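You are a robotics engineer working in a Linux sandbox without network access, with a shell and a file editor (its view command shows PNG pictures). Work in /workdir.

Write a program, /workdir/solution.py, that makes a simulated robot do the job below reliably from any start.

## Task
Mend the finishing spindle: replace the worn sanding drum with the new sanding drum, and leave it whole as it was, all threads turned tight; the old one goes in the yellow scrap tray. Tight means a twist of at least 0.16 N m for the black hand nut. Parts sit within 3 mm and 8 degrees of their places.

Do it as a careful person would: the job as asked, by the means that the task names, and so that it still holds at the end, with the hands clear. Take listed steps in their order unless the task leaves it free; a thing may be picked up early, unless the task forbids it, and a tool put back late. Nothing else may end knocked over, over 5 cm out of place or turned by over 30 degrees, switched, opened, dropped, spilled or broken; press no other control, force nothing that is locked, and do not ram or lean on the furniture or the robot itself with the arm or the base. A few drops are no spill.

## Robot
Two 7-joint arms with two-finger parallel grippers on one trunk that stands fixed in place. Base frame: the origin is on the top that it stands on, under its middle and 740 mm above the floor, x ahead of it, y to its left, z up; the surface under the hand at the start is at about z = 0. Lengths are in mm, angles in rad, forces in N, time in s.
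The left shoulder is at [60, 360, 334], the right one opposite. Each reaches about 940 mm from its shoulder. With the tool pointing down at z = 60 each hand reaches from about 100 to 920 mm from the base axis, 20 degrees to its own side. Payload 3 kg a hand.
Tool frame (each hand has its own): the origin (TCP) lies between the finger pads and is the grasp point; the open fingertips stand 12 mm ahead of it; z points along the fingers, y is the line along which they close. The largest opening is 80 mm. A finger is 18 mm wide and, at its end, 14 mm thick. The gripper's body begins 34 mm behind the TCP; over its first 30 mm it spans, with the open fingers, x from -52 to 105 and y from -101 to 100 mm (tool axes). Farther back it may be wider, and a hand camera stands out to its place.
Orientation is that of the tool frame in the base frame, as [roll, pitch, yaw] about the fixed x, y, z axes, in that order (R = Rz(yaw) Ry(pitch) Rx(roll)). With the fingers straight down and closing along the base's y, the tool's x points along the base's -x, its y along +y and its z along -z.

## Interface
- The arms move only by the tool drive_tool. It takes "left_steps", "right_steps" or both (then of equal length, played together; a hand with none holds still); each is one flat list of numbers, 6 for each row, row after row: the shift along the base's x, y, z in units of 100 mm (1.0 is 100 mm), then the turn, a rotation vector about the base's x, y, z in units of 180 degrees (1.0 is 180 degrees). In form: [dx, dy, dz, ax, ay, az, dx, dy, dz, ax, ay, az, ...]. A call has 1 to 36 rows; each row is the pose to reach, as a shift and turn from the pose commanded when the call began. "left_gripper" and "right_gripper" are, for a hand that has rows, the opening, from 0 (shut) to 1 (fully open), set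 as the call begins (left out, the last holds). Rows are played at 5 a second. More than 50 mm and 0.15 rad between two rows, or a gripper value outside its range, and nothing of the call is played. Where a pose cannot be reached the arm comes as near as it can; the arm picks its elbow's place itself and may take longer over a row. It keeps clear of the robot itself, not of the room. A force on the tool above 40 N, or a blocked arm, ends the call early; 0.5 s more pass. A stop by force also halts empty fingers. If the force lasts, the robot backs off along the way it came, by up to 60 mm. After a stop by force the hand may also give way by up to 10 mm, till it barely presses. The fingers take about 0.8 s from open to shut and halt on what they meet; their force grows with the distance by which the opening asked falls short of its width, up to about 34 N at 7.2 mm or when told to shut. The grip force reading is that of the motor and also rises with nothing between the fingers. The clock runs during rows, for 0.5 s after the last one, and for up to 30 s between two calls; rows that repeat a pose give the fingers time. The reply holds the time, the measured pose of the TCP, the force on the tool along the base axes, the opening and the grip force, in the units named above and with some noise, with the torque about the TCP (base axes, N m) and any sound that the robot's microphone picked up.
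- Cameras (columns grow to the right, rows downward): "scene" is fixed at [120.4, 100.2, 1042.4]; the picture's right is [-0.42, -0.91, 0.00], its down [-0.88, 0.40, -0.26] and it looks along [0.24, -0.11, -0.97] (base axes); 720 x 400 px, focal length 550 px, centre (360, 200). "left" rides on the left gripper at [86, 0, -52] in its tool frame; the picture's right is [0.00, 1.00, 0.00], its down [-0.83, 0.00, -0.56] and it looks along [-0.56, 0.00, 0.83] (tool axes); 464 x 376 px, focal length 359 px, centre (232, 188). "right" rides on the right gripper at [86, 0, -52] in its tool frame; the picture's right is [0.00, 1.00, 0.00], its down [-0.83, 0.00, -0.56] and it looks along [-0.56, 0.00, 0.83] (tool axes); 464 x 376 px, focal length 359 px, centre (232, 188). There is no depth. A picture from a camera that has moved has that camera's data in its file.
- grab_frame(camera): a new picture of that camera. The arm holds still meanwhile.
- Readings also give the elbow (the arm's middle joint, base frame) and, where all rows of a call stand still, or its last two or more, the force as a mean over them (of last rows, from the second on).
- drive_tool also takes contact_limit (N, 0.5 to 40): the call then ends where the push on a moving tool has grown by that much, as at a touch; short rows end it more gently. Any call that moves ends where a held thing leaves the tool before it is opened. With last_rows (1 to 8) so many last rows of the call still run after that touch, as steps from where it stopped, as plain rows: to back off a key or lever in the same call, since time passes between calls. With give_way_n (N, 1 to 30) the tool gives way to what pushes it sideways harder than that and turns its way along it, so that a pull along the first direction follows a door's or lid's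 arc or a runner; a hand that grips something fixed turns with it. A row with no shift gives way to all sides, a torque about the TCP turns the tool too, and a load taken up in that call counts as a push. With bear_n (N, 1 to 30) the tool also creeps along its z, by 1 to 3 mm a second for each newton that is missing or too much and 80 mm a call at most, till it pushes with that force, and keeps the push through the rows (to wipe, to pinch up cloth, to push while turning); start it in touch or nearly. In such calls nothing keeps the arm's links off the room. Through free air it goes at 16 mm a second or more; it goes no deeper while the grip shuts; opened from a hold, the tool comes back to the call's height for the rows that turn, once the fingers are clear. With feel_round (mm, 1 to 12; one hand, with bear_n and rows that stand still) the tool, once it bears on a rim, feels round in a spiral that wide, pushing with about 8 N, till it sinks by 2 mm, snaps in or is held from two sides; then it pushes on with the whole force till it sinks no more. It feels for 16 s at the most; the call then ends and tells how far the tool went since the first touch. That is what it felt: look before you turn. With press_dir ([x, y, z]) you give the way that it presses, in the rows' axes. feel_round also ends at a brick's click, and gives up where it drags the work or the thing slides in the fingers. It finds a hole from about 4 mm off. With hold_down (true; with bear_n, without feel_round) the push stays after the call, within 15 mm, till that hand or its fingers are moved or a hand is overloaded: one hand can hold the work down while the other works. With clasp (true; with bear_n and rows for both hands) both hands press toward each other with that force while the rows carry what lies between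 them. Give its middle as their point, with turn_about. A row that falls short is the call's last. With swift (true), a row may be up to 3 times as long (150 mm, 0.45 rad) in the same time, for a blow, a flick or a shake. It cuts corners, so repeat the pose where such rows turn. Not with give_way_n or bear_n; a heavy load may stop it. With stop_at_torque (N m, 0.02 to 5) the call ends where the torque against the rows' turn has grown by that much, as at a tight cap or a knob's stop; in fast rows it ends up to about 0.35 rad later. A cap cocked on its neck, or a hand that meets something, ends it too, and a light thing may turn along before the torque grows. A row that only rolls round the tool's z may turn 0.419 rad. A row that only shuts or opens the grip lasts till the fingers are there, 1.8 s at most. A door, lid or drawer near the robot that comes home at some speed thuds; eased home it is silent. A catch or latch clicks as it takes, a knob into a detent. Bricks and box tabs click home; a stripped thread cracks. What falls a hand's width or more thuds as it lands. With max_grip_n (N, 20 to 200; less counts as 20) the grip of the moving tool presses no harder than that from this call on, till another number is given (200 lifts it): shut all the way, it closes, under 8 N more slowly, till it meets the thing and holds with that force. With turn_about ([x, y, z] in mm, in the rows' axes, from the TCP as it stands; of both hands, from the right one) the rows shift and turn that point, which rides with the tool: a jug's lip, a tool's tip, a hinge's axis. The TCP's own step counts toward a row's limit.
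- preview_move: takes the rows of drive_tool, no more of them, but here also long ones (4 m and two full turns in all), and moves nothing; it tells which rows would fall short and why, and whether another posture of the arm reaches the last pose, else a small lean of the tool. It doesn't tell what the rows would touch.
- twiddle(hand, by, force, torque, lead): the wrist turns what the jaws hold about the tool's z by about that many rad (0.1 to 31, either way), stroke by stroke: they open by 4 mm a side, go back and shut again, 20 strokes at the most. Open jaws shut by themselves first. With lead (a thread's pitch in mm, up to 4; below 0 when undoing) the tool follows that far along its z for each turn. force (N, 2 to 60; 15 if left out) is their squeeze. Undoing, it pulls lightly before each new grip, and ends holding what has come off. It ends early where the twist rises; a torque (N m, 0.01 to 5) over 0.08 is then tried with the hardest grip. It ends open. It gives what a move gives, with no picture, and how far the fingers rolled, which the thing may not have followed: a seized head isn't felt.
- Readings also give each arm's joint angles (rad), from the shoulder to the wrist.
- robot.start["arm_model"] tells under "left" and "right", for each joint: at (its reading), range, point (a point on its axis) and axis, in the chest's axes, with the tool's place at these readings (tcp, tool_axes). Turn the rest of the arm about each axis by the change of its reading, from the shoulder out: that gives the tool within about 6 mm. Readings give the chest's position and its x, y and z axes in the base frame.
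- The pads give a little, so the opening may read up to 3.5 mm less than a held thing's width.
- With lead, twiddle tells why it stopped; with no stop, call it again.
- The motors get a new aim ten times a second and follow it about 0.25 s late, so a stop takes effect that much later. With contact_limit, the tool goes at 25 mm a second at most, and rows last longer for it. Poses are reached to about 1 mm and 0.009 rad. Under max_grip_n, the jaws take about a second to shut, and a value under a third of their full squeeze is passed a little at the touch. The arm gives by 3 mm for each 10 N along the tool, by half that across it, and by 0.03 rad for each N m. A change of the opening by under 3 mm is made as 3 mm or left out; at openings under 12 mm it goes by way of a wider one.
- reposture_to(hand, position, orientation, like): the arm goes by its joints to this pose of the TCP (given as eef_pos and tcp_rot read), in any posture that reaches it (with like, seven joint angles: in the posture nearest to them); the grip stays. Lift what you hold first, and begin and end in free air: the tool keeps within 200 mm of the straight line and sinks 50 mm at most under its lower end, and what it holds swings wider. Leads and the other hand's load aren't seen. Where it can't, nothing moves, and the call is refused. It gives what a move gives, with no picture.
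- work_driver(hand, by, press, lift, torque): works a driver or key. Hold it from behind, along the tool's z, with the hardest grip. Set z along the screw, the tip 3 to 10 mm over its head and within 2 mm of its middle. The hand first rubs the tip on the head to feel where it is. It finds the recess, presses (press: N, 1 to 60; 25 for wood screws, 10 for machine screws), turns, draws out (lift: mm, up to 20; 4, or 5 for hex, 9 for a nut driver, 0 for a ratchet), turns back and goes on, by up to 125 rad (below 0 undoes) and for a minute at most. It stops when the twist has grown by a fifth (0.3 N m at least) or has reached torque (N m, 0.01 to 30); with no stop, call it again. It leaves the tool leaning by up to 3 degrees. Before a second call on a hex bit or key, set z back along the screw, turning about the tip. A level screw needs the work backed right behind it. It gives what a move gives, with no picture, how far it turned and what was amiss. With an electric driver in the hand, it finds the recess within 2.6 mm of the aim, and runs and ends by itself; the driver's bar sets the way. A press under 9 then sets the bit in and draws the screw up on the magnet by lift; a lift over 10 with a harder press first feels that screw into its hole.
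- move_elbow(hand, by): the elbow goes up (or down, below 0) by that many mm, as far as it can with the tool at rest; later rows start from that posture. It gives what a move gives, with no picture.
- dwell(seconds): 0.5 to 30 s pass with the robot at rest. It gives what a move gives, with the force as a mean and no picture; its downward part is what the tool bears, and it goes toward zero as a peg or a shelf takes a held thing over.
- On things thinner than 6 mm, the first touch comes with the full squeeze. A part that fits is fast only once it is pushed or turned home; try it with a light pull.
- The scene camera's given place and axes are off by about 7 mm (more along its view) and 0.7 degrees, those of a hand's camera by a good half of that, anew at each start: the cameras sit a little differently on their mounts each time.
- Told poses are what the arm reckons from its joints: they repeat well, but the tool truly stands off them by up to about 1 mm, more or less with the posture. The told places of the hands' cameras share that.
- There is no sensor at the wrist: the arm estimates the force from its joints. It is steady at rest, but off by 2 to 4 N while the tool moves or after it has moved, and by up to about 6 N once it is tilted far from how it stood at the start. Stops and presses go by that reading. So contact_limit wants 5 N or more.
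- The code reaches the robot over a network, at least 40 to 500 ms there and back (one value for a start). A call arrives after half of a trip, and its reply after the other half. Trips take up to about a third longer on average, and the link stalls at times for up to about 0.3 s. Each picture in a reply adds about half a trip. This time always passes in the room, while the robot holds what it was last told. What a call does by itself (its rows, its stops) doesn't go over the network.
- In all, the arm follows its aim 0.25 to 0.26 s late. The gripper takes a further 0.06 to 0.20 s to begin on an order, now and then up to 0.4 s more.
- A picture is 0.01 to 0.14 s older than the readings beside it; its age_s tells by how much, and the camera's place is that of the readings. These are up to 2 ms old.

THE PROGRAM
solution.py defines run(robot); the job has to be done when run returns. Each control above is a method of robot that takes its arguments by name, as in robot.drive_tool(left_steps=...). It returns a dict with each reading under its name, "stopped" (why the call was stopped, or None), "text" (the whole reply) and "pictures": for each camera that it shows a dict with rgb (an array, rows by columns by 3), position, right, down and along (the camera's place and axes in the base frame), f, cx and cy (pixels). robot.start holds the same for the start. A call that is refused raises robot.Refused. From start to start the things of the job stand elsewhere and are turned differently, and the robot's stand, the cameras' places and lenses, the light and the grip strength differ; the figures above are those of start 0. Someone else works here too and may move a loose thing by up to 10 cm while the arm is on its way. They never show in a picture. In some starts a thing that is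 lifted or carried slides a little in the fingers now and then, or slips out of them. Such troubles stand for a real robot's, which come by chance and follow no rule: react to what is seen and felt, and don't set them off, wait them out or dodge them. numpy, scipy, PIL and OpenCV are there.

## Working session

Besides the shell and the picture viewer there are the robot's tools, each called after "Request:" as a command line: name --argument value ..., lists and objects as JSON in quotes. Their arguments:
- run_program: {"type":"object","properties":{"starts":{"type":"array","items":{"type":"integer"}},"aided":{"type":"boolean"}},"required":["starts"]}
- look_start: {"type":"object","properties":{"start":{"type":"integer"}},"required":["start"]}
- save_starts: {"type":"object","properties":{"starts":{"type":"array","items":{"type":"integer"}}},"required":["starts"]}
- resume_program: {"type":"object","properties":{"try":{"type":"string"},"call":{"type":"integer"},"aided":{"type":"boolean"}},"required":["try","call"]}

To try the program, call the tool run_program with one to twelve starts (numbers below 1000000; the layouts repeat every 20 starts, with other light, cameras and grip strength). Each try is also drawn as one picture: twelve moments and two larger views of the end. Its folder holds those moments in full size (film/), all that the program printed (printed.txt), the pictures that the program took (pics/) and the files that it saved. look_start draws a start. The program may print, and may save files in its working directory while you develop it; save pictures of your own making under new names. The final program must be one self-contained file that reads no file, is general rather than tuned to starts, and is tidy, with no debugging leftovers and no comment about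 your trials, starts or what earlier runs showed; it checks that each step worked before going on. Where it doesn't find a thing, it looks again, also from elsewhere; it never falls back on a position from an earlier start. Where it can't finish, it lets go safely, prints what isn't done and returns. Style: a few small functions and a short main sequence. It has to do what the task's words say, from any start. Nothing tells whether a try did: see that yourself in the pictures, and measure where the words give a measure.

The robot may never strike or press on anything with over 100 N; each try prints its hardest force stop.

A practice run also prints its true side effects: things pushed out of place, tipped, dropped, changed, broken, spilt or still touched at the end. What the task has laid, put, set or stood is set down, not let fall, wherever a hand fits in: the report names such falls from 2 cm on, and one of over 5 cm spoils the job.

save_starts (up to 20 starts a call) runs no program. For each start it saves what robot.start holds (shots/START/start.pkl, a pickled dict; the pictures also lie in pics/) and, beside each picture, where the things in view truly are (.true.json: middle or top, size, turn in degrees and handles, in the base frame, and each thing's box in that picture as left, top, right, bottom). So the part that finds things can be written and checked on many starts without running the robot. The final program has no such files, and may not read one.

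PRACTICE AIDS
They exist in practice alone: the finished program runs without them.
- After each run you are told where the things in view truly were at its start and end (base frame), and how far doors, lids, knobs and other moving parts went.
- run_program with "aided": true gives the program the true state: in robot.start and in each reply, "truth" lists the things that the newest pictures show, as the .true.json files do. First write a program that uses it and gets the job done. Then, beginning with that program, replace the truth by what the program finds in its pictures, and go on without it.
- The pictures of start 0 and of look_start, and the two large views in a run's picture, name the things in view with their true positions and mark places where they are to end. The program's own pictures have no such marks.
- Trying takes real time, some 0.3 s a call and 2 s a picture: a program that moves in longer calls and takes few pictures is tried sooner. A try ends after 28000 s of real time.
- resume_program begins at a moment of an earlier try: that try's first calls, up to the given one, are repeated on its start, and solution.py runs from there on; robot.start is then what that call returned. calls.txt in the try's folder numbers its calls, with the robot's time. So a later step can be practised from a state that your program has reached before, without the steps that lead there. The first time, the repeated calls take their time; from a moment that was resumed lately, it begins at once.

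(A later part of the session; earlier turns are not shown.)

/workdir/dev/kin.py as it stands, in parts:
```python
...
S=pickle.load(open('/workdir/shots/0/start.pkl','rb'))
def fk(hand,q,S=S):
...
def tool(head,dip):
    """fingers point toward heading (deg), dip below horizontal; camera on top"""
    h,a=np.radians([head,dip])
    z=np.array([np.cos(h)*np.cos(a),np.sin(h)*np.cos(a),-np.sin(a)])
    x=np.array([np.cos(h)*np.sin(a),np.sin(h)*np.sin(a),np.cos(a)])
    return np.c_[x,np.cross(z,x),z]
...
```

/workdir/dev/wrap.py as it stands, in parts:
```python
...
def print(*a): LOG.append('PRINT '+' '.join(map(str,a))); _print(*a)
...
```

```bash
cd /workdir; tail -42 runs/029_start4/log.txt | cut -c1-330; echo; for r in runs/029_start*; do echo == $r; grep -n -E "leant|short|PRINT|thud|crack|click|stopped in|force" $r/log.txt | cut -c1-400 | head -12; done
```

```text
106 t=341.9 left drive p=[316.2, 117.7, 27.9] w=26.6 gf=25.7 F=[2.1, 0.4, 1.6] q=[0.4 0.4 0.1 2.7 1.8 0.9 0.1] el=[232 284 601] lim 
107 t=343.0 left drive p=[315.2, 117.7, 28.0] w=39.6 gf=0.0 F=[1.1, 0.3, 0.8] q=[0.4 0.4 0.1 2.7 1.8 0.9 0.1] el=[232 284 601]  
108 t=344.9 left drive p=[315.0, 118.1, 200.0] w=39.6 gf=0.0 F=[1.8, 0.1, 0.9] q=[ 0.4 -0.4  0.1  2.9  1.4  0.9  0.7] el=[ 28 364 659]  
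109 t=346.1 left drive p=[325.3, 167.9, 199.7] w=39.6 gf=0.1 F=[0.7, -0.8, 0.1] q=[ 0.3 -0.4 -0.   2.9  1.2  1.   0.7] el=[ 25 370 659]  
110 t=347.8 left drive p=[323.4, 167.5, 63.5] w=39.6 gf=0.0 F=[1.5, -0.2, -1.0] q=[0.3 0.2 0.  2.8 1.6 0.9 0.2] el=[196 318 628]  
111 t=348.8 left drive p=[325.2, 167.9, 64.0] w=39.6 gf=0.1 F=[0.7, -1.6, 1.0] q=[0.3 0.2 0.  2.8 1.6 0.9 0.2] el=[196 318 628]  
  SEE #16 near spacer like 1.00 at [314.7 115.   12. ] err [-0.3  0. ] true ([315.0, 115.0, 19.0], 0)
113 t=350.4 left drive p=[325.2, 167.9, 63.9] w=74.7 gf=0.1 F=[1.0, 0.1, -0.3] q=[0.3 0.2 0.  2.8 1.6 0.9 0.2] el=[198 319 627]  
114 t=352.0 left drive p=[324.6, 167.7, 199.9] w=74.7 gf=0.1 F=[1.9, 0.1, -0.7] q=[ 0.3 -0.4  0.   2.9  1.2  1.   0.7] el=[ 22 370 658]  
115 t=353.7 left drive p=[279.2, 63.1, 200.3] w=74.7 gf=0.1 F=[1.1, 0.0, 0.3] q=[ 0.5 -0.4  0.2  2.9  1.6  0.8  0.7] el=[ 20 360 658]  
116 t=355.2 left drive p=[280.1, 62.5, 100.2] w=74.7 gf=0.0 F=[1.4, 0.0, 1.8] q=[0.5 0.1 0.2 2.8 1.9 0.8 0.3] el=[142 297 644]  
117 t=356.3 left drive p=[278.6, 62.6, 101.3] w=74.7 gf=0.0 F=[0.9, -0.2, 0.9] q=[0.5 0.1 0.2 2.8 1.9 0.8 0.3] el=[140 297 644]  
  SEE #17 near worn drum like 0.74 at [269.3  10.6  38. ] err [-0.7  0.6] true ([270.0, 10.0, 55.0], 0)
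119 t=357.6 left drive p=[278.6, 62.5, 101.3] w=74.7 gf=0.1 F=[0.4, -2.0, 0.8] q=[0.5 0.1 0.2 2.8 1.9 0.8 0.3] el=[139 297 645]  
120 t=360.9 left drive p=[269.7, 13.6, 66.1] w=74.7 gf=0.0 F=[0.9, 1.1, 0.2] q=[0.5 0.3 0.3 2.7 2.1 0.7 0.2] el=[182 259 620] lim 
121 t=362.6 left drive p=[270.2, 13.6, 66.2] w=51.8 gf=25.8 F=[0.9, 0.5, 0.4] q=[0.5 0.3 0.3 2.7 2.1 0.7 0.2] el=[182 259 620]  
122 t=365.9 left drive p=[269.3, 14.0, 199.7] w=51.8 gf=25.4 F=[1.2, -0.9, -1.0] q=[ 0.6 -0.3  0.3  2.8  1.8  0.7  0.7] el=[ 40 342 660]  
123 t=368.0 left drive p=[315.3, 194.0, 200.0] w=51.8 gf=25.8 F=[0.1, -0.6, -0.7] q=[ 0.2 -0.4 -0.   3.   1.1  1.   0.7] el=[  5 375 656]  
124 t=369.6 left drive p=[314.4, 193.5, 64.7] w=51.8 gf=25.6 F=[1.6, -0.5, -0.7] q=[ 0.3  0.2 -0.   2.8  1.5  0.9  0.2] el=[192 329 631]  
125 t=372.0 left drive p=[314.7, 193.0, 40.0] w=51.8 gf=26.3 F=[0.4, -1.4, 1.4] q=[ 0.3  0.3 -0.   2.8  1.6  0.9  0.1] el=[223 321 615] lim 
126 t=373.1 left drive p=[314.7, 193.0, 39.9] w=66.6 gf=0.0 F=[0.7, -0.5, 0.9] q=[ 0.3  0.3 -0.   2.8  1.6  0.9  0.1] el=[223 321 615]  
127 t=375.0 left drive p=[314.5, 194.0, 200.7] w=66.6 gf=0.2 F=[0.3, -0.1, 0.2] q=[ 0.2 -0.4 -0.   3.   1.1  1.   0.7] el=[  3 375 655]  
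128 t=376.2 left drive p=[324.0, 242.0, 200.1] w=66.6 gf=0.1 F=[0.9, -1.2, 0.2] q=[ 0.1 -0.4 -0.1  3.   1.   1.1  0.7] el=[ 11 376 656]  
129 t=378.0 left drive p=[323.4, 242.3, 74.2] w=66.6 gf=0.1 F=[1.2, -0.3, 0.9] q=[ 0.2  0.1 -0.1  2.8  1.3  1.   0.2] el=[184 351 636]  
130 t=379.1 left drive p=[323.5, 243.2, 75.4] w=66.6 gf=0.1 F=[0.2, 0.0, 0.4] q=[ 0.2  0.1 -0.1  2.9  1.3  1.   0.2] el=[183 352 637]  
  SEE #18 near worn drum like 0.02 at [307.7 208.3  12. ] err [ 51.7 -17.7] true ([256.0, 226.0, 29.0], 0)
132 t=381.0 left drive p=[323.8, 243.6, 199.3] w=66.6 gf=0.0 F=[1.4, -0.8, -0.4] q=[ 0.1 -0.4 -0.1  3.   1.   1.1  0.7] el=[ 10 377 656]  
133 t=384.1 left drive p=[314.5, 149.7, 380.7] w=66.6 gf=0.1 F=[-1.2, 0.4, -1.1] q=[ 0.4 -0.4  0.1  2.4  0.3  1.7  0.4] el=[ -2 370 654]  
134 t=385.2 left drive p=[314.5, 149.6, 379.7] w=66.6 gf=0.1 F=[-0.5, -0.4, 1.0] q=[ 0.4 -0.4  0.2  2.4  0.3  1.7  0.4] el=[ -2 370 655]  
  SEE #19 search worn drum like 1.00 at [259.6 227.   12. ] err [3.6 1. ] true ([256.0, 226.0, 29.0], 0)
136 t=386.6 left drive p=[314.5, 149.6, 379.7] w=74.7 gf=0.2 F=[-0.5, -0.3, 0.9] q=[ 0.4 -0.4  0.2  2.4  0.3  1.7  0.4] el=[ -2 370 655]  
137 t=389.2 left drive p=[260.5, 225.4, 205.3] w=74.7 gf=0.0 F=[-0.2, 0.2, 0.9] q=[-0.4 -1.6  1.2  3.   1.2  1.7 -0.3] el=[-206  171  342]  ['left hand out of reach, approached as far as the arm can: row 6 (row 6: joint 4 at its end (1 is at the shoulder); short by 6.0 mm and 0.017 rad)']
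138 t=390.1 left drive p=[261.3, 225.0, 202.2] w=74.7 gf=0.0 F=[-0.7, -0.8, 1.4] q=[-0.4 -1.7  1.2  3.   1.2  1.8 -0.3] el=[-200  163  312]  ['left hand out of reach, approached as far as the arm can: row 1 (row 1: joint 2, 4 at its end (1 is at the shoulder); short by 3.0 mm and 0.017 rad)']
139 t=391.0 left drive p=[263.0, 224.1, 193.7] w=74.7 gf=0.0 F=[-0.4, -0.1, 0.5] q=[-0.4 -1.7  1.3  3.   1.3  1.8 -0.3] el=[-198  161  310]  ['left hand out of reach, approached as far as the arm can: row 1 (row 1: joint 2, 4 at its end (1 is at the shoulder); short by 19.0 mm and 0.0 rad)']
140 t=391.9 left drive p=[263.9, 223.7, 188.9] w=74.7 gf=0.0 F=[-1.5, 0.5, 1.1] q=[-0.4 -1.7  1.3  3.   1.3  1.8 -0.3] el=[-198  161  311]  ['left hand out of reach, approached as far as the arm can: row 1 (row 1: joint 2, 4 at its end (1 is at the shoulder); short by 29.0 mm and 0.0 rad)']
PRINT The spindle is not mended: the left hand cannot reach [260. 227.  92.]. Not on the spindle: new drum, spacer, brush wheel, flange, hand nut.
141 t=392.9 left drive p=[263.9, 223.7, 188.9] w=79.5 gf=0.1 F=[-1.4, 0.6, 1.1] q=[-0.4 -1.7  1.3  3.   1.3  1.8 -0.3] el=[-198  161  311]  
142 t=394.0 left drive p=[263.6, 223.8, 199.8] w=79.5 gf=0.1 F=[-0.6, -0.5, 0.5] q=[-0.4 -1.7  1.2  3.   1.3  1.8 -0.3] el=[-198  160  320]  
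143 t=396.5 left drive p=[420.4, 300.6, 380.3] w=79.5 gf=0.1 F=[-0.1, -1.3, 0.9] q=[-1.  -1.1  0.9  2.5  0.7  1.5 -0.5] el=[-19 117 538]  
144 t=397.6 left drive p=[419.8, 299.7, 380.2] w=79.5 gf=0.0 F=[-0.3, -0.7, 0.5] q=[-1.  -1.1  0.9  2.5  0.7  1.5 -0.5] el=[-21 116 536]  
145 t=400.0 left drive p=[399.8, 570.9, 379.7] w=79.5 gf=0.1 F=[-0.3, -0.7, 0.7] q=[-1.5 -0.7  0.8  2.4  0.5  1.3 -0.6] el=[104 193 611]  
146 t=401.5 right drive p=[399.6, -550.2, 380.3] w=79.9 gf=0.1 F=[-0.6, -1.1, -2.3] q=[-0.1 -0.6 -0.3  2.5 -0.2  1.2  0. ] el=[ -43 -377  643]  

== runs/029_start10
312:PRINT The new drum is fitted, the nut is tight and the worn drum is in the scrap tray.
== runs/029_start12
309:PRINT The new drum is fitted, the nut is tight and the worn drum is in the scrap tray.
== runs/029_start2
119:123 t=358.9 left drive p=[370.7, 114.6, 111.3] w=11.5 gf=27.9 F=[-1.2, -2.6, -1.6] q=[0.4 0.1 0.1 2.7 1.5 0.9 0.4] el=[169 315 638]  ['stopped in row 5 (left hand): the held thing left the tool; the commanded pose is now the measured one']
120:PRINT worn drum: it slipped out of the fingers; trying again
327:PRINT The new drum is fitted, the nut is tight and the worn drum is in the scrap tray.
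== runs/029_start4
133:137 t=389.2 left drive p=[260.5, 225.4, 205.3] w=74.7 gf=0.0 F=[-0.2, 0.2, 0.9] q=[-0.4 -1.6  1.2  3.   1.2  1.7 -0.3] el=[-206  171  342]  ['left hand out of reach, approached as far as the arm can: row 6 (row 6: joint 4 at its end (1 is at the shoulder); short by 6.0 mm and 0.017 rad)']
134:138 t=390.1 left drive p=[261.3, 225.0, 202.2] w=74.7 gf=0.0 F=[-0.7, -0.8, 1.4] q=[-0.4 -1.7  1.2  3.   1.2  1.8 -0.3] el=[-200  163  312]  ['left hand out of reach, approached as far as the arm can: row 1 (row 1: joint 2, 4 at its end (1 is at the shoulder); short by 3.0 mm and 0.017 rad)']
135:139 t=391.0 left drive p=[263.0, 224.1, 193.7] w=74.7 gf=0.0 F=[-0.4, -0.1, 0.5] q=[-0.4 -1.7  1.3  3.   1.3  1.8 -0.3] el=[-198  161  310]  ['left hand out of reach, approached as far as the arm can: row 1 (row 1: joint 2, 4 at its end (1 is at the shoulder); short by 19.0 mm and 0.0 rad)']
136:140 t=391.9 left drive p=[263.9, 223.7, 188.9] w=74.7 gf=0.0 F=[-1.5, 0.5, 1.1] q=[-0.4 -1.7  1.3  3.   1.3  1.8 -0.3] el=[-198  161  311]  ['left hand out of reach, approached as far as the arm can: row 1 (row 1: joint 2, 4 at its end (1 is at the shoulder); short by 29.0 mm and 0.0 rad)']
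137:PRINT The spindle is not mended: the left hand cannot reach [260. 227.  92.]. Not on the spindle: new drum, spacer, brush wheel, flange, hand nut.
== runs/029_start5
226:230 t=592.5 left drive p=[322.7, 14.8, 86.3] w=25.4 gf=27.4 F=[-5.6, -1.9, 3.2] q=[0.6 0.2 0.2 2.6 1.9 0.8 0.3] el=[181 267 623] lim ['stops so far: 1, the hardest at 40 N', 'stopped in row 32 (left hand): the force on the tool passed its limit at 40 N (the readings are from after the stop); the commanded pose is now the measured one']
318:PRINT The new drum is fitted, the nut is tight and the worn drum is in the scrap tray.
== runs/029_start7
310:PRINT The new drum is fitted, the nut is tight and the worn drum is in the scrap tray.
```

```bash
cd /workdir && sed -n 212,240p runs/029_start5/log.txt | cut -c1-230; echo; grep -E "SEE" runs/029_start5/log.txt | cut -c1-150 | sed -n 18,40p; echo; grep -E "SEE" runs/029_start7/log.txt | awk '{ if ($0 ~ /like 0\.[0-5]/) print }' | cut -c1-150
```

```text
216 t=561.0 left drive p=[330.5, 63.7, 100.9] w=48.3 gf=0.0 F=[-2.3, -4.0, -0.9] q=[0.5 0.1 0.1 2.7 1.8 0.8 0.4] el=[164 293 636]  
217 t=562.7 left drive p=[330.1, 64.3, 199.7] w=48.3 gf=0.0 F=[-3.3, 0.1, -0.9] q=[ 0.5 -0.2  0.1  2.8  1.5  0.8  0.7] el=[ 66 347 660]  
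218 t=564.6 left drive p=[376.8, 167.3, 200.1] w=48.3 gf=0.1 F=[-3.5, -2.4, 3.0] q=[ 0.3 -0.2 -0.1  2.8  1.2  1.   0.7] el=[ 75 363 660]  
219 t=566.5 left drive p=[377.0, 167.1, 63.7] w=48.3 gf=0.1 F=[-3.0, -0.5, 2.2] q=[ 0.3  0.3 -0.1  2.7  1.5  0.9  0.3] el=[217 314 617]  
220 t=567.8 left drive p=[376.2, 167.4, 63.9] w=48.3 gf=0.0 F=[-4.9, -1.1, 0.7] q=[ 0.3  0.3 -0.1  2.7  1.5  0.9  0.3] el=[216 314 617]  
  SEE #29 near spacer like 1.00 at [367.  115.3  12. ] err [1.  1.3] true ([366.0, 114.0, 19.0], 0)
222 t=569.8 left drive p=[376.2, 167.6, 62.5] w=48.3 gf=0.1 F=[-3.4, -0.1, 2.3] q=[ 0.3  0.3 -0.1  2.7  1.5  0.9  0.3] el=[218 314 616]  
223 t=571.1 left drive p=[376.4, 167.3, 63.8] w=48.3 gf=0.0 F=[-4.3, -1.5, 2.0] q=[ 0.3  0.3 -0.1  2.7  1.5  0.9  0.3] el=[216 314 617]  
224 t=574.7 left drive p=[367.1, 118.2, 29.1] w=48.3 gf=0.1 F=[-2.6, -0.5, 2.3] q=[ 0.4  0.4 -0.   2.6  1.7  0.9  0.2] el=[243 280 593] lim 
225 t=576.0 left drive p=[367.7, 118.2, 28.1] w=48.3 gf=0.1 F=[-2.8, -1.2, 2.7] q=[ 0.4  0.4 -0.   2.6  1.7  0.9  0.2] el=[244 280 592] lim 
226 t=578.0 left drive p=[367.8, 118.2, 28.1] w=25.4 gf=27.3 F=[-2.5, -1.3, 2.7] q=[ 0.4  0.4 -0.   2.6  1.7  0.9  0.2] el=[244 280 592]  
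227 t=582.0 left drive p=[367.7, 118.7, 199.5] w=25.4 gf=27.3 F=[-3.4, -0.6, -0.5] q=[ 0.4 -0.2 -0.   2.8  1.3  0.9  0.7] el=[ 79 354 660]  
228 t=584.0 left drive p=[320.8, 13.9, 200.3] w=25.4 gf=27.3 F=[-2.4, 1.4, 1.7] q=[ 0.6 -0.2  0.2  2.7  1.7  0.7  0.7] el=[ 78 331 659]  
229 t=585.3 left drive p=[322.3, 15.2, 200.3] w=25.4 gf=27.0 F=[-3.8, -2.9, 1.4] q=[ 0.6 -0.2  0.2  2.7  1.6  0.7  0.7] el=[ 79 330 659]  
230 t=592.5 left drive p=[322.7, 14.8, 86.3] w=25.4 gf=27.4 F=[-5.6, -1.9, 3.2] q=[0.6 0.2 0.2 2.6 1.9 0.8 0.3] el=[181 267 623] lim ['stops so far: 1, the hardest at 40 N', 'stopped in row 32 (left hand): the force on the tool pa
231 t=594.0 left drive p=[323.0, 14.8, 86.2] w=48.6 gf=0.1 F=[-5.2, -1.6, 6.6] q=[0.6 0.2 0.2 2.6 1.9 0.8 0.3] el=[181 267 622]  ['stops so far: 1, the hardest at 40 N']
232 t=595.9 left drive p=[321.4, 14.8, 199.3] w=48.6 gf=0.1 F=[-2.8, -1.1, -1.0] q=[ 0.6 -0.1  0.2  2.7  1.6  0.8  0.7] el=[ 80 329 659]  ['stops so far: 1, the hardest at 40 N']
233 t=597.4 left drive p=[330.4, 64.0, 200.3] w=48.6 gf=0.0 F=[-3.3, -2.3, 0.6] q=[ 0.5 -0.2  0.1  2.8  1.5  0.8  0.7] el=[ 65 347 660]  ['stops so far: 1, the hardest at 40 N']
234 t=599.1 left drive p=[330.8, 64.0, 122.9] w=48.6 gf=0.1 F=[-4.4, -1.4, 2.9] q=[0.5 0.1 0.1 2.7 1.7 0.8 0.4] el=[142 305 645]  ['stops so far: 1, the hardest at 40 N']
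235 t=600.4 left drive p=[329.6, 63.3, 123.8] w=48.6 gf=0.1 F=[-3.1, -0.9, 1.8] q=[0.5 0.1 0.1 2.7 1.7 0.8 0.5] el=[141 305 646]  ['stops so far: 1, the hardest at 40 N']
  SEE #30 near spacer like 0.92 at [322.   11.6  72. ] err [1.  1.6] true ([321.0, 10.0, 79.0], 0)
237 t=602.7 left drive p=[329.9, 63.9, 200.0] w=48.6 gf=0.1 F=[-5.4, -2.2, -0.2] q=[ 0.5 -0.2  0.1  2.8  1.5  0.8  0.7] el=[ 65 346 660]  ['stops so far: 1, the hardest at 40 N']
238 t=606.2 left drive p=[420.0, 299.8, 380.4] w=48.6 gf=0.1 F=[-0.6, -2.3, 0.8] q=[ 0.1 -0.6  0.   2.5  0.   1.2  0.2] el=[-50 375 641]  ['stops so far: 1, the hardest at 40 N']
239 t=609.1 left drive p=[399.6, 571.8, 379.8] w=48.6 gf=0.1 F=[0.5, -3.1, 1.1] q=[-0.1 -0.5 -0.4  2.4 -0.2  1.2 -0. ] el=[-35 376 646]  ['stops so far: 1, the hardest at 40 N']
240 t=610.3 right drive p=[399.1, -550.2, 380.2] w=62.4 gf=0.1 F=[-0.8, 0.0, -0.7] q=[-0.1 -0.6 -0.3  2.5 -0.2  1.2 -0. ] el=[ -44 -371  644]  ['stops so far: 1, the hardest at 40 N']
241 t=615.2 right drive p=[321.9, 11.6, 200.5] w=62.4 gf=0.1 F=[-1.5, -0.6, -0.3] q=[ 0.4 -0.1  0.6  2.5  0.1  0.7  0.9] el=[  84 -301  654]  ['stops so far: 1, the hardest at 40 N']
242 t=616.7 right drive p=[322.1, 11.2, 135.7] w=62.4 gf=0.2 F=[-1.2, 0.9, 0.0] q=[ 0.4  0.1  0.6  2.5 -0.1  0.5  1. ] el=[ 141 -281  640]  ['stops so far: 1, the hardest at 40 N']
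243 t=618.0 right drive p=[322.2, 11.9, 135.7] w=62.4 gf=0.0 F=[-0.9, -0.4, 1.0] q=[ 0.4  0.1  0.6  2.5 -0.1  0.5  1.1] el=[ 142 -281  640]  ['stops so far: 1, the hardest at 40 N']
  SEE #31 near spacer like 0.72 at [321.9  10.5  72. ] err [0.9 0.5] true ([321.0, 10.0, 79.0], 0)

  SEE #23 near new drum like 1.00 at [ 236.2 -125.    12. ] err [1.2 0. ] true ([235.0, -125.0, 29.0], 0)
  SEE #24 near new drum like 1.00 at [366.5 193.1  12. ] err [0.5 1.1] true ([366.0, 192.0, 29.0], 0)
  SEE #25 near shaft's tip like 1.00 at [321.3  10.9 141. ] err [1.3 0.9] true ([320.0, 10.0, 77.0], 0)
  SEE #26 near new drum like 1.00 at [366.9 193.9  12. ] err [0.9 1.9] true ([366.0, 192.0, 29.0], 0)
  SEE #27 near new drum like 0.75 at [321.3  11.9  38. ] err [1.3 1.9] true ([320.0, 10.0, 55.0], 0)
  SEE #28 near new drum like 0.74 at [320.9  11.7  38. ] err [0.9 1.7] true ([320.0, 10.0, 55.0], 0)
  SEE #29 near spacer like 1.00 at [367.  115.3  12. ] err [1.  1.3] true ([366.0, 114.0, 19.0], 0)
  SEE #30 near spacer like 0.92 at [322.   11.6  72. ] err [1.  1.6] true ([321.0, 10.0, 79.0], 0)
  SEE #31 near spacer like 0.72 at [321.9  10.5  72. ] err [0.9 0.5] true ([321.0, 10.0, 79.0], 0)
  SEE #32 near brush wheel like 1.00 at [201.9 170.4  12. ] err [-0.1  0.4] true ([202.0, 170.0, 30.0], 0)
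  SEE #33 near brush wheel like 0.90 at [321.   10.7  86. ] err [ 0.  -0.3] true ([321.0, 11.0, 104.0], 0)
  SEE #34 near brush wheel like 0.87 at [321.5  10.8  86. ] err [ 0.5 -0.2] true ([321.0, 11.0, 104.0], 0)
  SEE #35 near flange like 0.97 at [433.5 144.9  12. ] err [1.5 0.9] true ([432.0, 144.0, 16.0], 0)
  SEE #36 near flange like 1.00 at [322.2  10.7 122. ] err [ 1.2 -0.3] true ([321.0, 11.0, 126.0], 0)
  SEE #37 near flange like 1.00 at [322.3  11.2 122. ] err [1.3 0.2] true ([321.0, 11.0, 126.0], 0)
  SEE #38 near hand nut like 1.00 at [435.8 225.6  12. ] err [1.8 0.6] true ([434.0, 225.0, 22.0], 0)
  SEE #39 near hand nut like 0.99 at [321.9  10.7 131. ] err [1.9 0.7] true ([320.0, 10.0, 141.0], 0)
  SEE #40 near scrap tray like 1.00 at [ 378.7 -165.3   12. ] err [ 3.7 -0.3] true ([375.0, -165.0, 25.0], 0)
  SEE #41 near worn drum like 1.00 at [ 379.9 -163.4   16. ] err [1.9 0.6] true ([378.0, -164.0, 33.0], 0)
```

```bash
cd /workdir && sed -n 115,140p runs/029_start2/log.txt | cut -c1-200; cat dev/kin.py; cat dev/plan.py
```

```text
119 t=351.6 left drive p=[379.1, 163.3, 101.0] w=74.5 gf=0.0 F=[-1.5, -3.5, 0.3] q=[ 0.3  0.1 -0.   2.7  1.4  0.9  0.4] el=[180 327 636]  
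120 t=355.0 left drive p=[369.1, 113.2, 66.4] w=74.5 gf=0.1 F=[-1.0, -1.7, -0.2] q=[0.4 0.3 0.1 2.6 1.6 0.9 0.3] el=[214 298 616] lim 
121 t=356.0 left drive p=[370.0, 113.9, 66.2] w=74.5 gf=0.0 F=[-1.1, -3.2, -0.3] q=[0.4 0.3 0.1 2.6 1.6 0.9 0.3] el=[214 298 615] lim 
122 t=357.6 left drive p=[370.8, 114.2, 66.1] w=51.4 gf=27.3 F=[-1.8, -3.4, 1.0] q=[0.4 0.3 0.  2.6 1.6 0.9 0.3] el=[214 298 615]  
123 t=358.9 left drive p=[370.7, 114.6, 111.3] w=11.5 gf=27.9 F=[-1.2, -2.6, -1.6] q=[0.4 0.1 0.1 2.7 1.5 0.9 0.4] el=[169 315 638]  ['stopped in row 5 (left hand): the held thing left the tool; the c
PRINT worn drum: it slipped out of the fingers; trying again
124 t=360.4 left drive p=[370.7, 114.5, 111.3] w=75.2 gf=0.1 F=[-2.0, -4.0, -1.6] q=[0.4 0.1 0.1 2.7 1.5 0.9 0.4] el=[169 315 638]  
125 t=361.9 left drive p=[370.3, 115.3, 200.1] w=75.2 gf=0.0 F=[-1.8, -2.9, -1.6] q=[ 0.3 -0.2  0.1  2.8  1.3  0.9  0.7] el=[ 79 349 660]  
126 t=362.7 left drive p=[370.4, 115.2, 199.9] w=75.2 gf=0.0 F=[-1.8, -2.9, -1.6] q=[ 0.3 -0.2  0.1  2.8  1.3  0.9  0.7] el=[ 80 349 660]  
127 t=364.0 left drive p=[379.0, 163.0, 200.1] w=75.2 gf=0.0 F=[-2.7, -4.2, -0.7] q=[ 0.3 -0.2 -0.   2.8  1.2  1.   0.7] el=[ 76 358 660]  
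128 t=365.4 left drive p=[379.0, 162.7, 100.6] w=75.2 gf=0.0 F=[-2.5, -3.9, 0.0] q=[ 0.3  0.1 -0.   2.7  1.4  0.9  0.4] el=[181 327 636]  
129 t=366.5 left drive p=[378.9, 162.6, 100.8] w=75.2 gf=0.0 F=[-2.5, -3.9, 0.1] q=[ 0.3  0.1 -0.   2.7  1.4  0.9  0.4] el=[181 327 636]  
  SEE #18 near worn drum like 0.72 at [369.5 110.5  38. ] err [-0.5  0.5] true ([370.0, 110.0, 55.0], 0)
131 t=367.8 left drive p=[378.9, 162.6, 100.7] w=75.2 gf=0.2 F=[-2.5, -3.9, 0.1] q=[ 0.3  0.1 -0.   2.7  1.4  0.9  0.4] el=[181 327 636]  
132 t=371.1 left drive p=[369.3, 113.4, 66.9] w=75.2 gf=0.0 F=[-2.6, -2.4, -0.3] q=[0.3 0.3 0.1 2.6 1.6 0.9 0.3] el=[213 299 616] lim 
133 t=372.2 left drive p=[370.1, 114.0, 65.8] w=75.2 gf=0.0 F=[-2.5, -3.0, 0.5] q=[0.3 0.3 0.1 2.6 1.6 0.9 0.3] el=[214 299 615] lim 
134 t=374.0 left drive p=[370.2, 113.9, 65.8] w=51.1 gf=27.5 F=[-2.2, -3.1, 0.4] q=[0.3 0.3 0.1 2.6 1.6 0.9 0.3] el=[214 299 615]  
135 t=377.2 left drive p=[369.6, 114.2, 200.3] w=51.1 gf=28.2 F=[-2.5, -3.4, -3.2] q=[ 0.3 -0.2  0.1  2.8  1.3  0.9  0.7] el=[ 78 348 660]  
136 t=379.3 left drive p=[415.1, 293.1, 200.2] w=51.1 gf=27.7 F=[-1.3, -3.7, -1.6] q=[ 0.  -0.1 -0.2  2.7  0.9  1.2  0.6] el=[106 376 657]  
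137 t=380.9 left drive p=[415.7, 293.7, 64.1] w=51.1 gf=28.0 F=[-1.8, -3.0, -1.3] q=[ 0.   0.3 -0.2  2.6  1.1  1.1  0.3] el=[238 366 608]  
138 t=382.0 left drive p=[414.9, 293.7, 65.8] w=51.1 gf=27.9 F=[-1.4, -1.9, -1.6] q=[ 0.   0.3 -0.2  2.6  1.1  1.1  0.3] el=[236 366 609]  
139 t=384.3 left drive p=[414.2, 293.5, 40.3] w=51.1 gf=28.1 F=[-2.7, -3.2, -0.2] q=[ 0.   0.4 -0.2  2.5  1.2  1.   0.2] el=[258 366 593] lim 
140 t=385.3 left drive p=[414.2, 293.5, 40.2] w=67.2 gf=0.0 F=[-2.4, -3.5, -0.6] q=[ 0.   0.4 -0.2  2.5  1.2  1.   0.2] el=[258 366 593]  
141 t=387.2 left drive p=[414.8, 293.7, 200.3] w=67.2 gf=0.1 F=[-1.9, -2.5, -0.8] q=[ 0.  -0.1 -0.2  2.7  0.9  1.2  0.6] el=[106 376 657]  
142 t=388.4 left drive p=[423.3, 342.8, 200.3] w=67.2 gf=0.0 F=[-1.1, -4.1, -1.5] q=[-0.  -0.1 -0.3  2.6  0.8  1.3  0.6] el=[122 384 654]  
143 t=390.1 left drive p=[424.4, 342.3, 74.2] w=67.2 gf=0.0 F=[-1.6, -2.2, -0.1] q=[-0.   0.3 -0.2  2.5  1.   1.1  0.3] el=[236 384 608]  
import numpy as np, pickle
from scipy.spatial.transform import Rotation as Rot
from scipy.optimize import least_squares
S=pickle.load(open('/workdir/shots/0/start.pkl','rb'))
def fk(hand,q,S=S):
    m=S['arm_model'][hand]
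    R=np.eye(3);t=np.zeros(3);pts=[]
    for p,a,q0,qi in zip(m['point'],m['axis'],m['at'],q):
        p=np.array(p);a=np.array(a)/np.linalg.norm(a)
        pts.append(R@p+t)
        Ri=Rot.from_rotvec(a*(qi-q0)).as_matrix()
        t=t+R@(p-Ri@p);R=R@Ri
    c=np.array([0,0,334.])
    return R@np.array(m['tcp'])+t+c, R@np.array(m['tool_axes']).T, np.array(pts)+c
def tool(head,dip):
    """fingers point toward heading (deg), dip below horizontal; camera on top"""
    h,a=np.radians([head,dip])
    z=np.array([np.cos(h)*np.cos(a),np.sin(h)*np.cos(a),-np.sin(a)])
    x=np.array([np.cos(h)*np.sin(a),np.sin(h)*np.sin(a),np.cos(a)])
    return np.c_[x,np.cross(z,x),z]
def ik(hand,p,R,q0,w=0.0):
    rg=np.array(S['arm_model'][hand]['range'])
    mid=rg.mean(1);half=(rg[:,1]-rg[:,0])/2
    def f(q):
        P,Rr,_=fk(hand,q)
        return np.r_[(P-p),300*Rot.from_matrix(Rr@R.T).as_rotvec(),w*((q-mid)/half)**4]
    r=least_squares(f,np.clip(q0,rg[:,0]+1e-3,rg[:,1]-1e-3),bounds=(rg[:,0],rg[:,1]),max_nfev=60)
    return r.x,np.linalg.norm(r.fun[:6]),np.min(np.minimum(r.x-rg[:,0],rg[:,1]-r.x))
import sys,pickle; sys.path.insert(0,'/workdir/dev')
from sol import *
np.set_printoptions(precision=2,suppress=True,linewidth=200)
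class R: start=pickle.load(open('/workdir/shots/0/start.pkl','rb'))
H={n:Hand(R,n) for n in('left','right')}
for S,N in (((370,60),(296,-122)),((370,160),(296,-22)),((270,10),(147,-179)),((320,160),(183,-25)),((320,-40),(184,-216)),((370,-40),(248,-217))):
    b=Bench(); b.set_axis(np.array(S+(0,),float))
    for t in (WORN,SPACER,WHEEL,FLANGE,TIP,NUT): b.note(t,at_height(b.axis,t.seat))
    b.note(TRAY,b.axis+(55,-175,12)); b.note(NEW,b.grounded(np.array(N+(0,),float)))
    out=[]
    def st(h,p,f,side):
        T=stance(H[h],b,p,f,side); return f"{round(np.degrees(np.arctan2(-T[1,0],-T[0,0])))}/{b.hand_room(p,f,T):.0f}"
    for h,p,g,side in (('left',NUT,'rest',0),('left',FLANGE,'rest',0),('right',WHEEL,'rest',0),('left',SPACER,'rest',1),('left',WORN,'rest',1),('left',WORN,'tray',0),('left',NEW,'rest',0),('left',NEW,'s',1),('left',SPACER,'s',1),('right',WHEEL,'s',0),('left',FLANGE,'s',0),('left',NUT,'s',0)):
        a=st(h,p,b.feet[p],side); del b.feet[p]
        f=b.rest(p) if g=='rest' else b.feet[TRAY]+4*UP if g=='tray' else at_height(b.axis,p.seat)
        out.append(f"{p.name[:5]} {a}>{st(h,p,f,side)}{(f-b.axis)[:2].round() if g=='rest' else ''}"); b.note(p,f); assert b.where(p)[0]==g[0]
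    print(S,out)
```

```bash
cd /workdir && cat > /tmp/r.py <<'E'
import sys; sys.path.insert(0,'/workdir/dev')
from kin import *
np.set_printoptions(precision=2,suppress=True,linewidth=200)
print(np.array(S['arm_model']['left']['range']).T)
q=np.array(S['left_joint angles']); P,R,pts=fk('left',q); print(P,pts)
# planar posture: q3=q5=0
from scipy.optimize import least_squares
for dip in (90,75,65,55):
    row=[]
    for d in (150,180,210,240,270,285,300,315):
        worst=0; q6=[]; q2=[]
        for z in (25,60,100,130,160,200):
            def f(x):
                P,R,_=fk('left',[0,x[0],0,x[1],0,x[2],0.08]); T=tool(180,dip)
                return [P[0]-60-d,P[2]-z,200*(R[0,2]-T[0,2]),200*(R[2,2]-T[2,2])]
            r=least_squares(f,[0,2.7,0.6]); worst=max(worst,r.x[1] if r.cost<1 else 9); q6.append(r.x[2]); q2.append(r.x[0])
        row.append(f"{d}:q4={worst:.2f} q6>{min(q6):.1f}")
    print(dip,row)
E
python3 /tmp/r.py; for r in runs/028_start* runs/029_start*; do echo $r $(grep -B1 -E "twidd" $r/log.txt | tail -4 | sed -E 's/.* p=\[[^,]*, [^,]*, ([^]]*)\].*rolled: ([0-9.]+).*/z\1:\2/; s/.* p=\[[^,]*, [^,]*, ([^]]*)\].*/z\1/'); done
```

```text
[[-2.86 -1.73 -2.86  0.1  -2.86 -0.58 -3.65]
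 [ 2.86  1.73  2.86  3.04  2.86  3.12  2.08]]
[555.47 264.01 380.93] [[ 60.   360.   334.  ]
 [ 60.   360.   334.  ]
 [  9.28 365.07 645.88]
 [ 89.28 349.92 659.11]
 [469.1  279.85 587.98]
 [469.1  279.85 587.98]
 [555.54 264.16 480.93]]
90 ['150:q4=9.00 q6>-0.5', '180:q4=3.43 q6>-0.4', '210:q4=3.32 q6>-0.3', '240:q4=3.22 q6>-0.2', '270:q4=3.13 q6>-0.1', '285:q4=3.08 q6>-0.1', '300:q4=3.04 q6>-0.1', '315:q4=2.99 q6>-0.0']
75 ['150:q4=3.33 q6>0.1', '180:q4=3.23 q6>0.1', '210:q4=3.14 q6>0.2', '240:q4=3.05 q6>0.2', '270:q4=2.96 q6>0.3', '285:q4=2.91 q6>0.3', '300:q4=2.86 q6>0.4', '315:q4=2.82 q6>0.4']
65 ['150:q4=3.21 q6>0.3', '180:q4=3.11 q6>0.4', '210:q4=3.02 q6>0.4', '240:q4=2.93 q6>0.5', '270:q4=2.84 q6>0.5', '285:q4=2.79 q6>0.6', '300:q4=2.74 q6>0.6', '315:q4=2.69 q6>0.6']
55 ['150:q4=3.08 q6>0.6', '180:q4=2.99 q6>0.6', '210:q4=2.90 q6>0.7', '240:q4=2.81 q6>0.7', '270:q4=2.71 q6>0.8', '285:q4=2.67 q6>0.8', '300:q4=2.62 q6>0.8', '315:q4=2.57 q6>0.8']
runs/028_start14 z158.6 z153.7:20.001 z150.1:15.708 z149.3:2.129
runs/028_start15 z163.2 z158.3:20.001 z154.5:16.057 z153.5:1.763
runs/028_start17 z158.9 z153.9:20.001 z150.4:16.406 z150.3:1.518
runs/028_start8 z157.8 z153.2:19.548 z149.3:15.708 z148.7:2.356
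runs/029_start10 z158.5 z154.3:19.722 z150.6:15.708 z149.5:2.339
runs/029_start12 z158.7 z153.9:19.897 z149.1:15.708 z148.1:1.937
runs/029_start2 z158.7 z153.3:19.722 z147.9:15.708 z147.2:2.234
runs/029_start4 z150.3 z152.9 z155.6 z163.0
runs/029_start5 z158.8 z153.6:19.897 z148.8:15.708 z148.3:2.164
runs/029_start7 z158.5 z152.7:19.722 z148.0:15.708 z146.6:2.182
```

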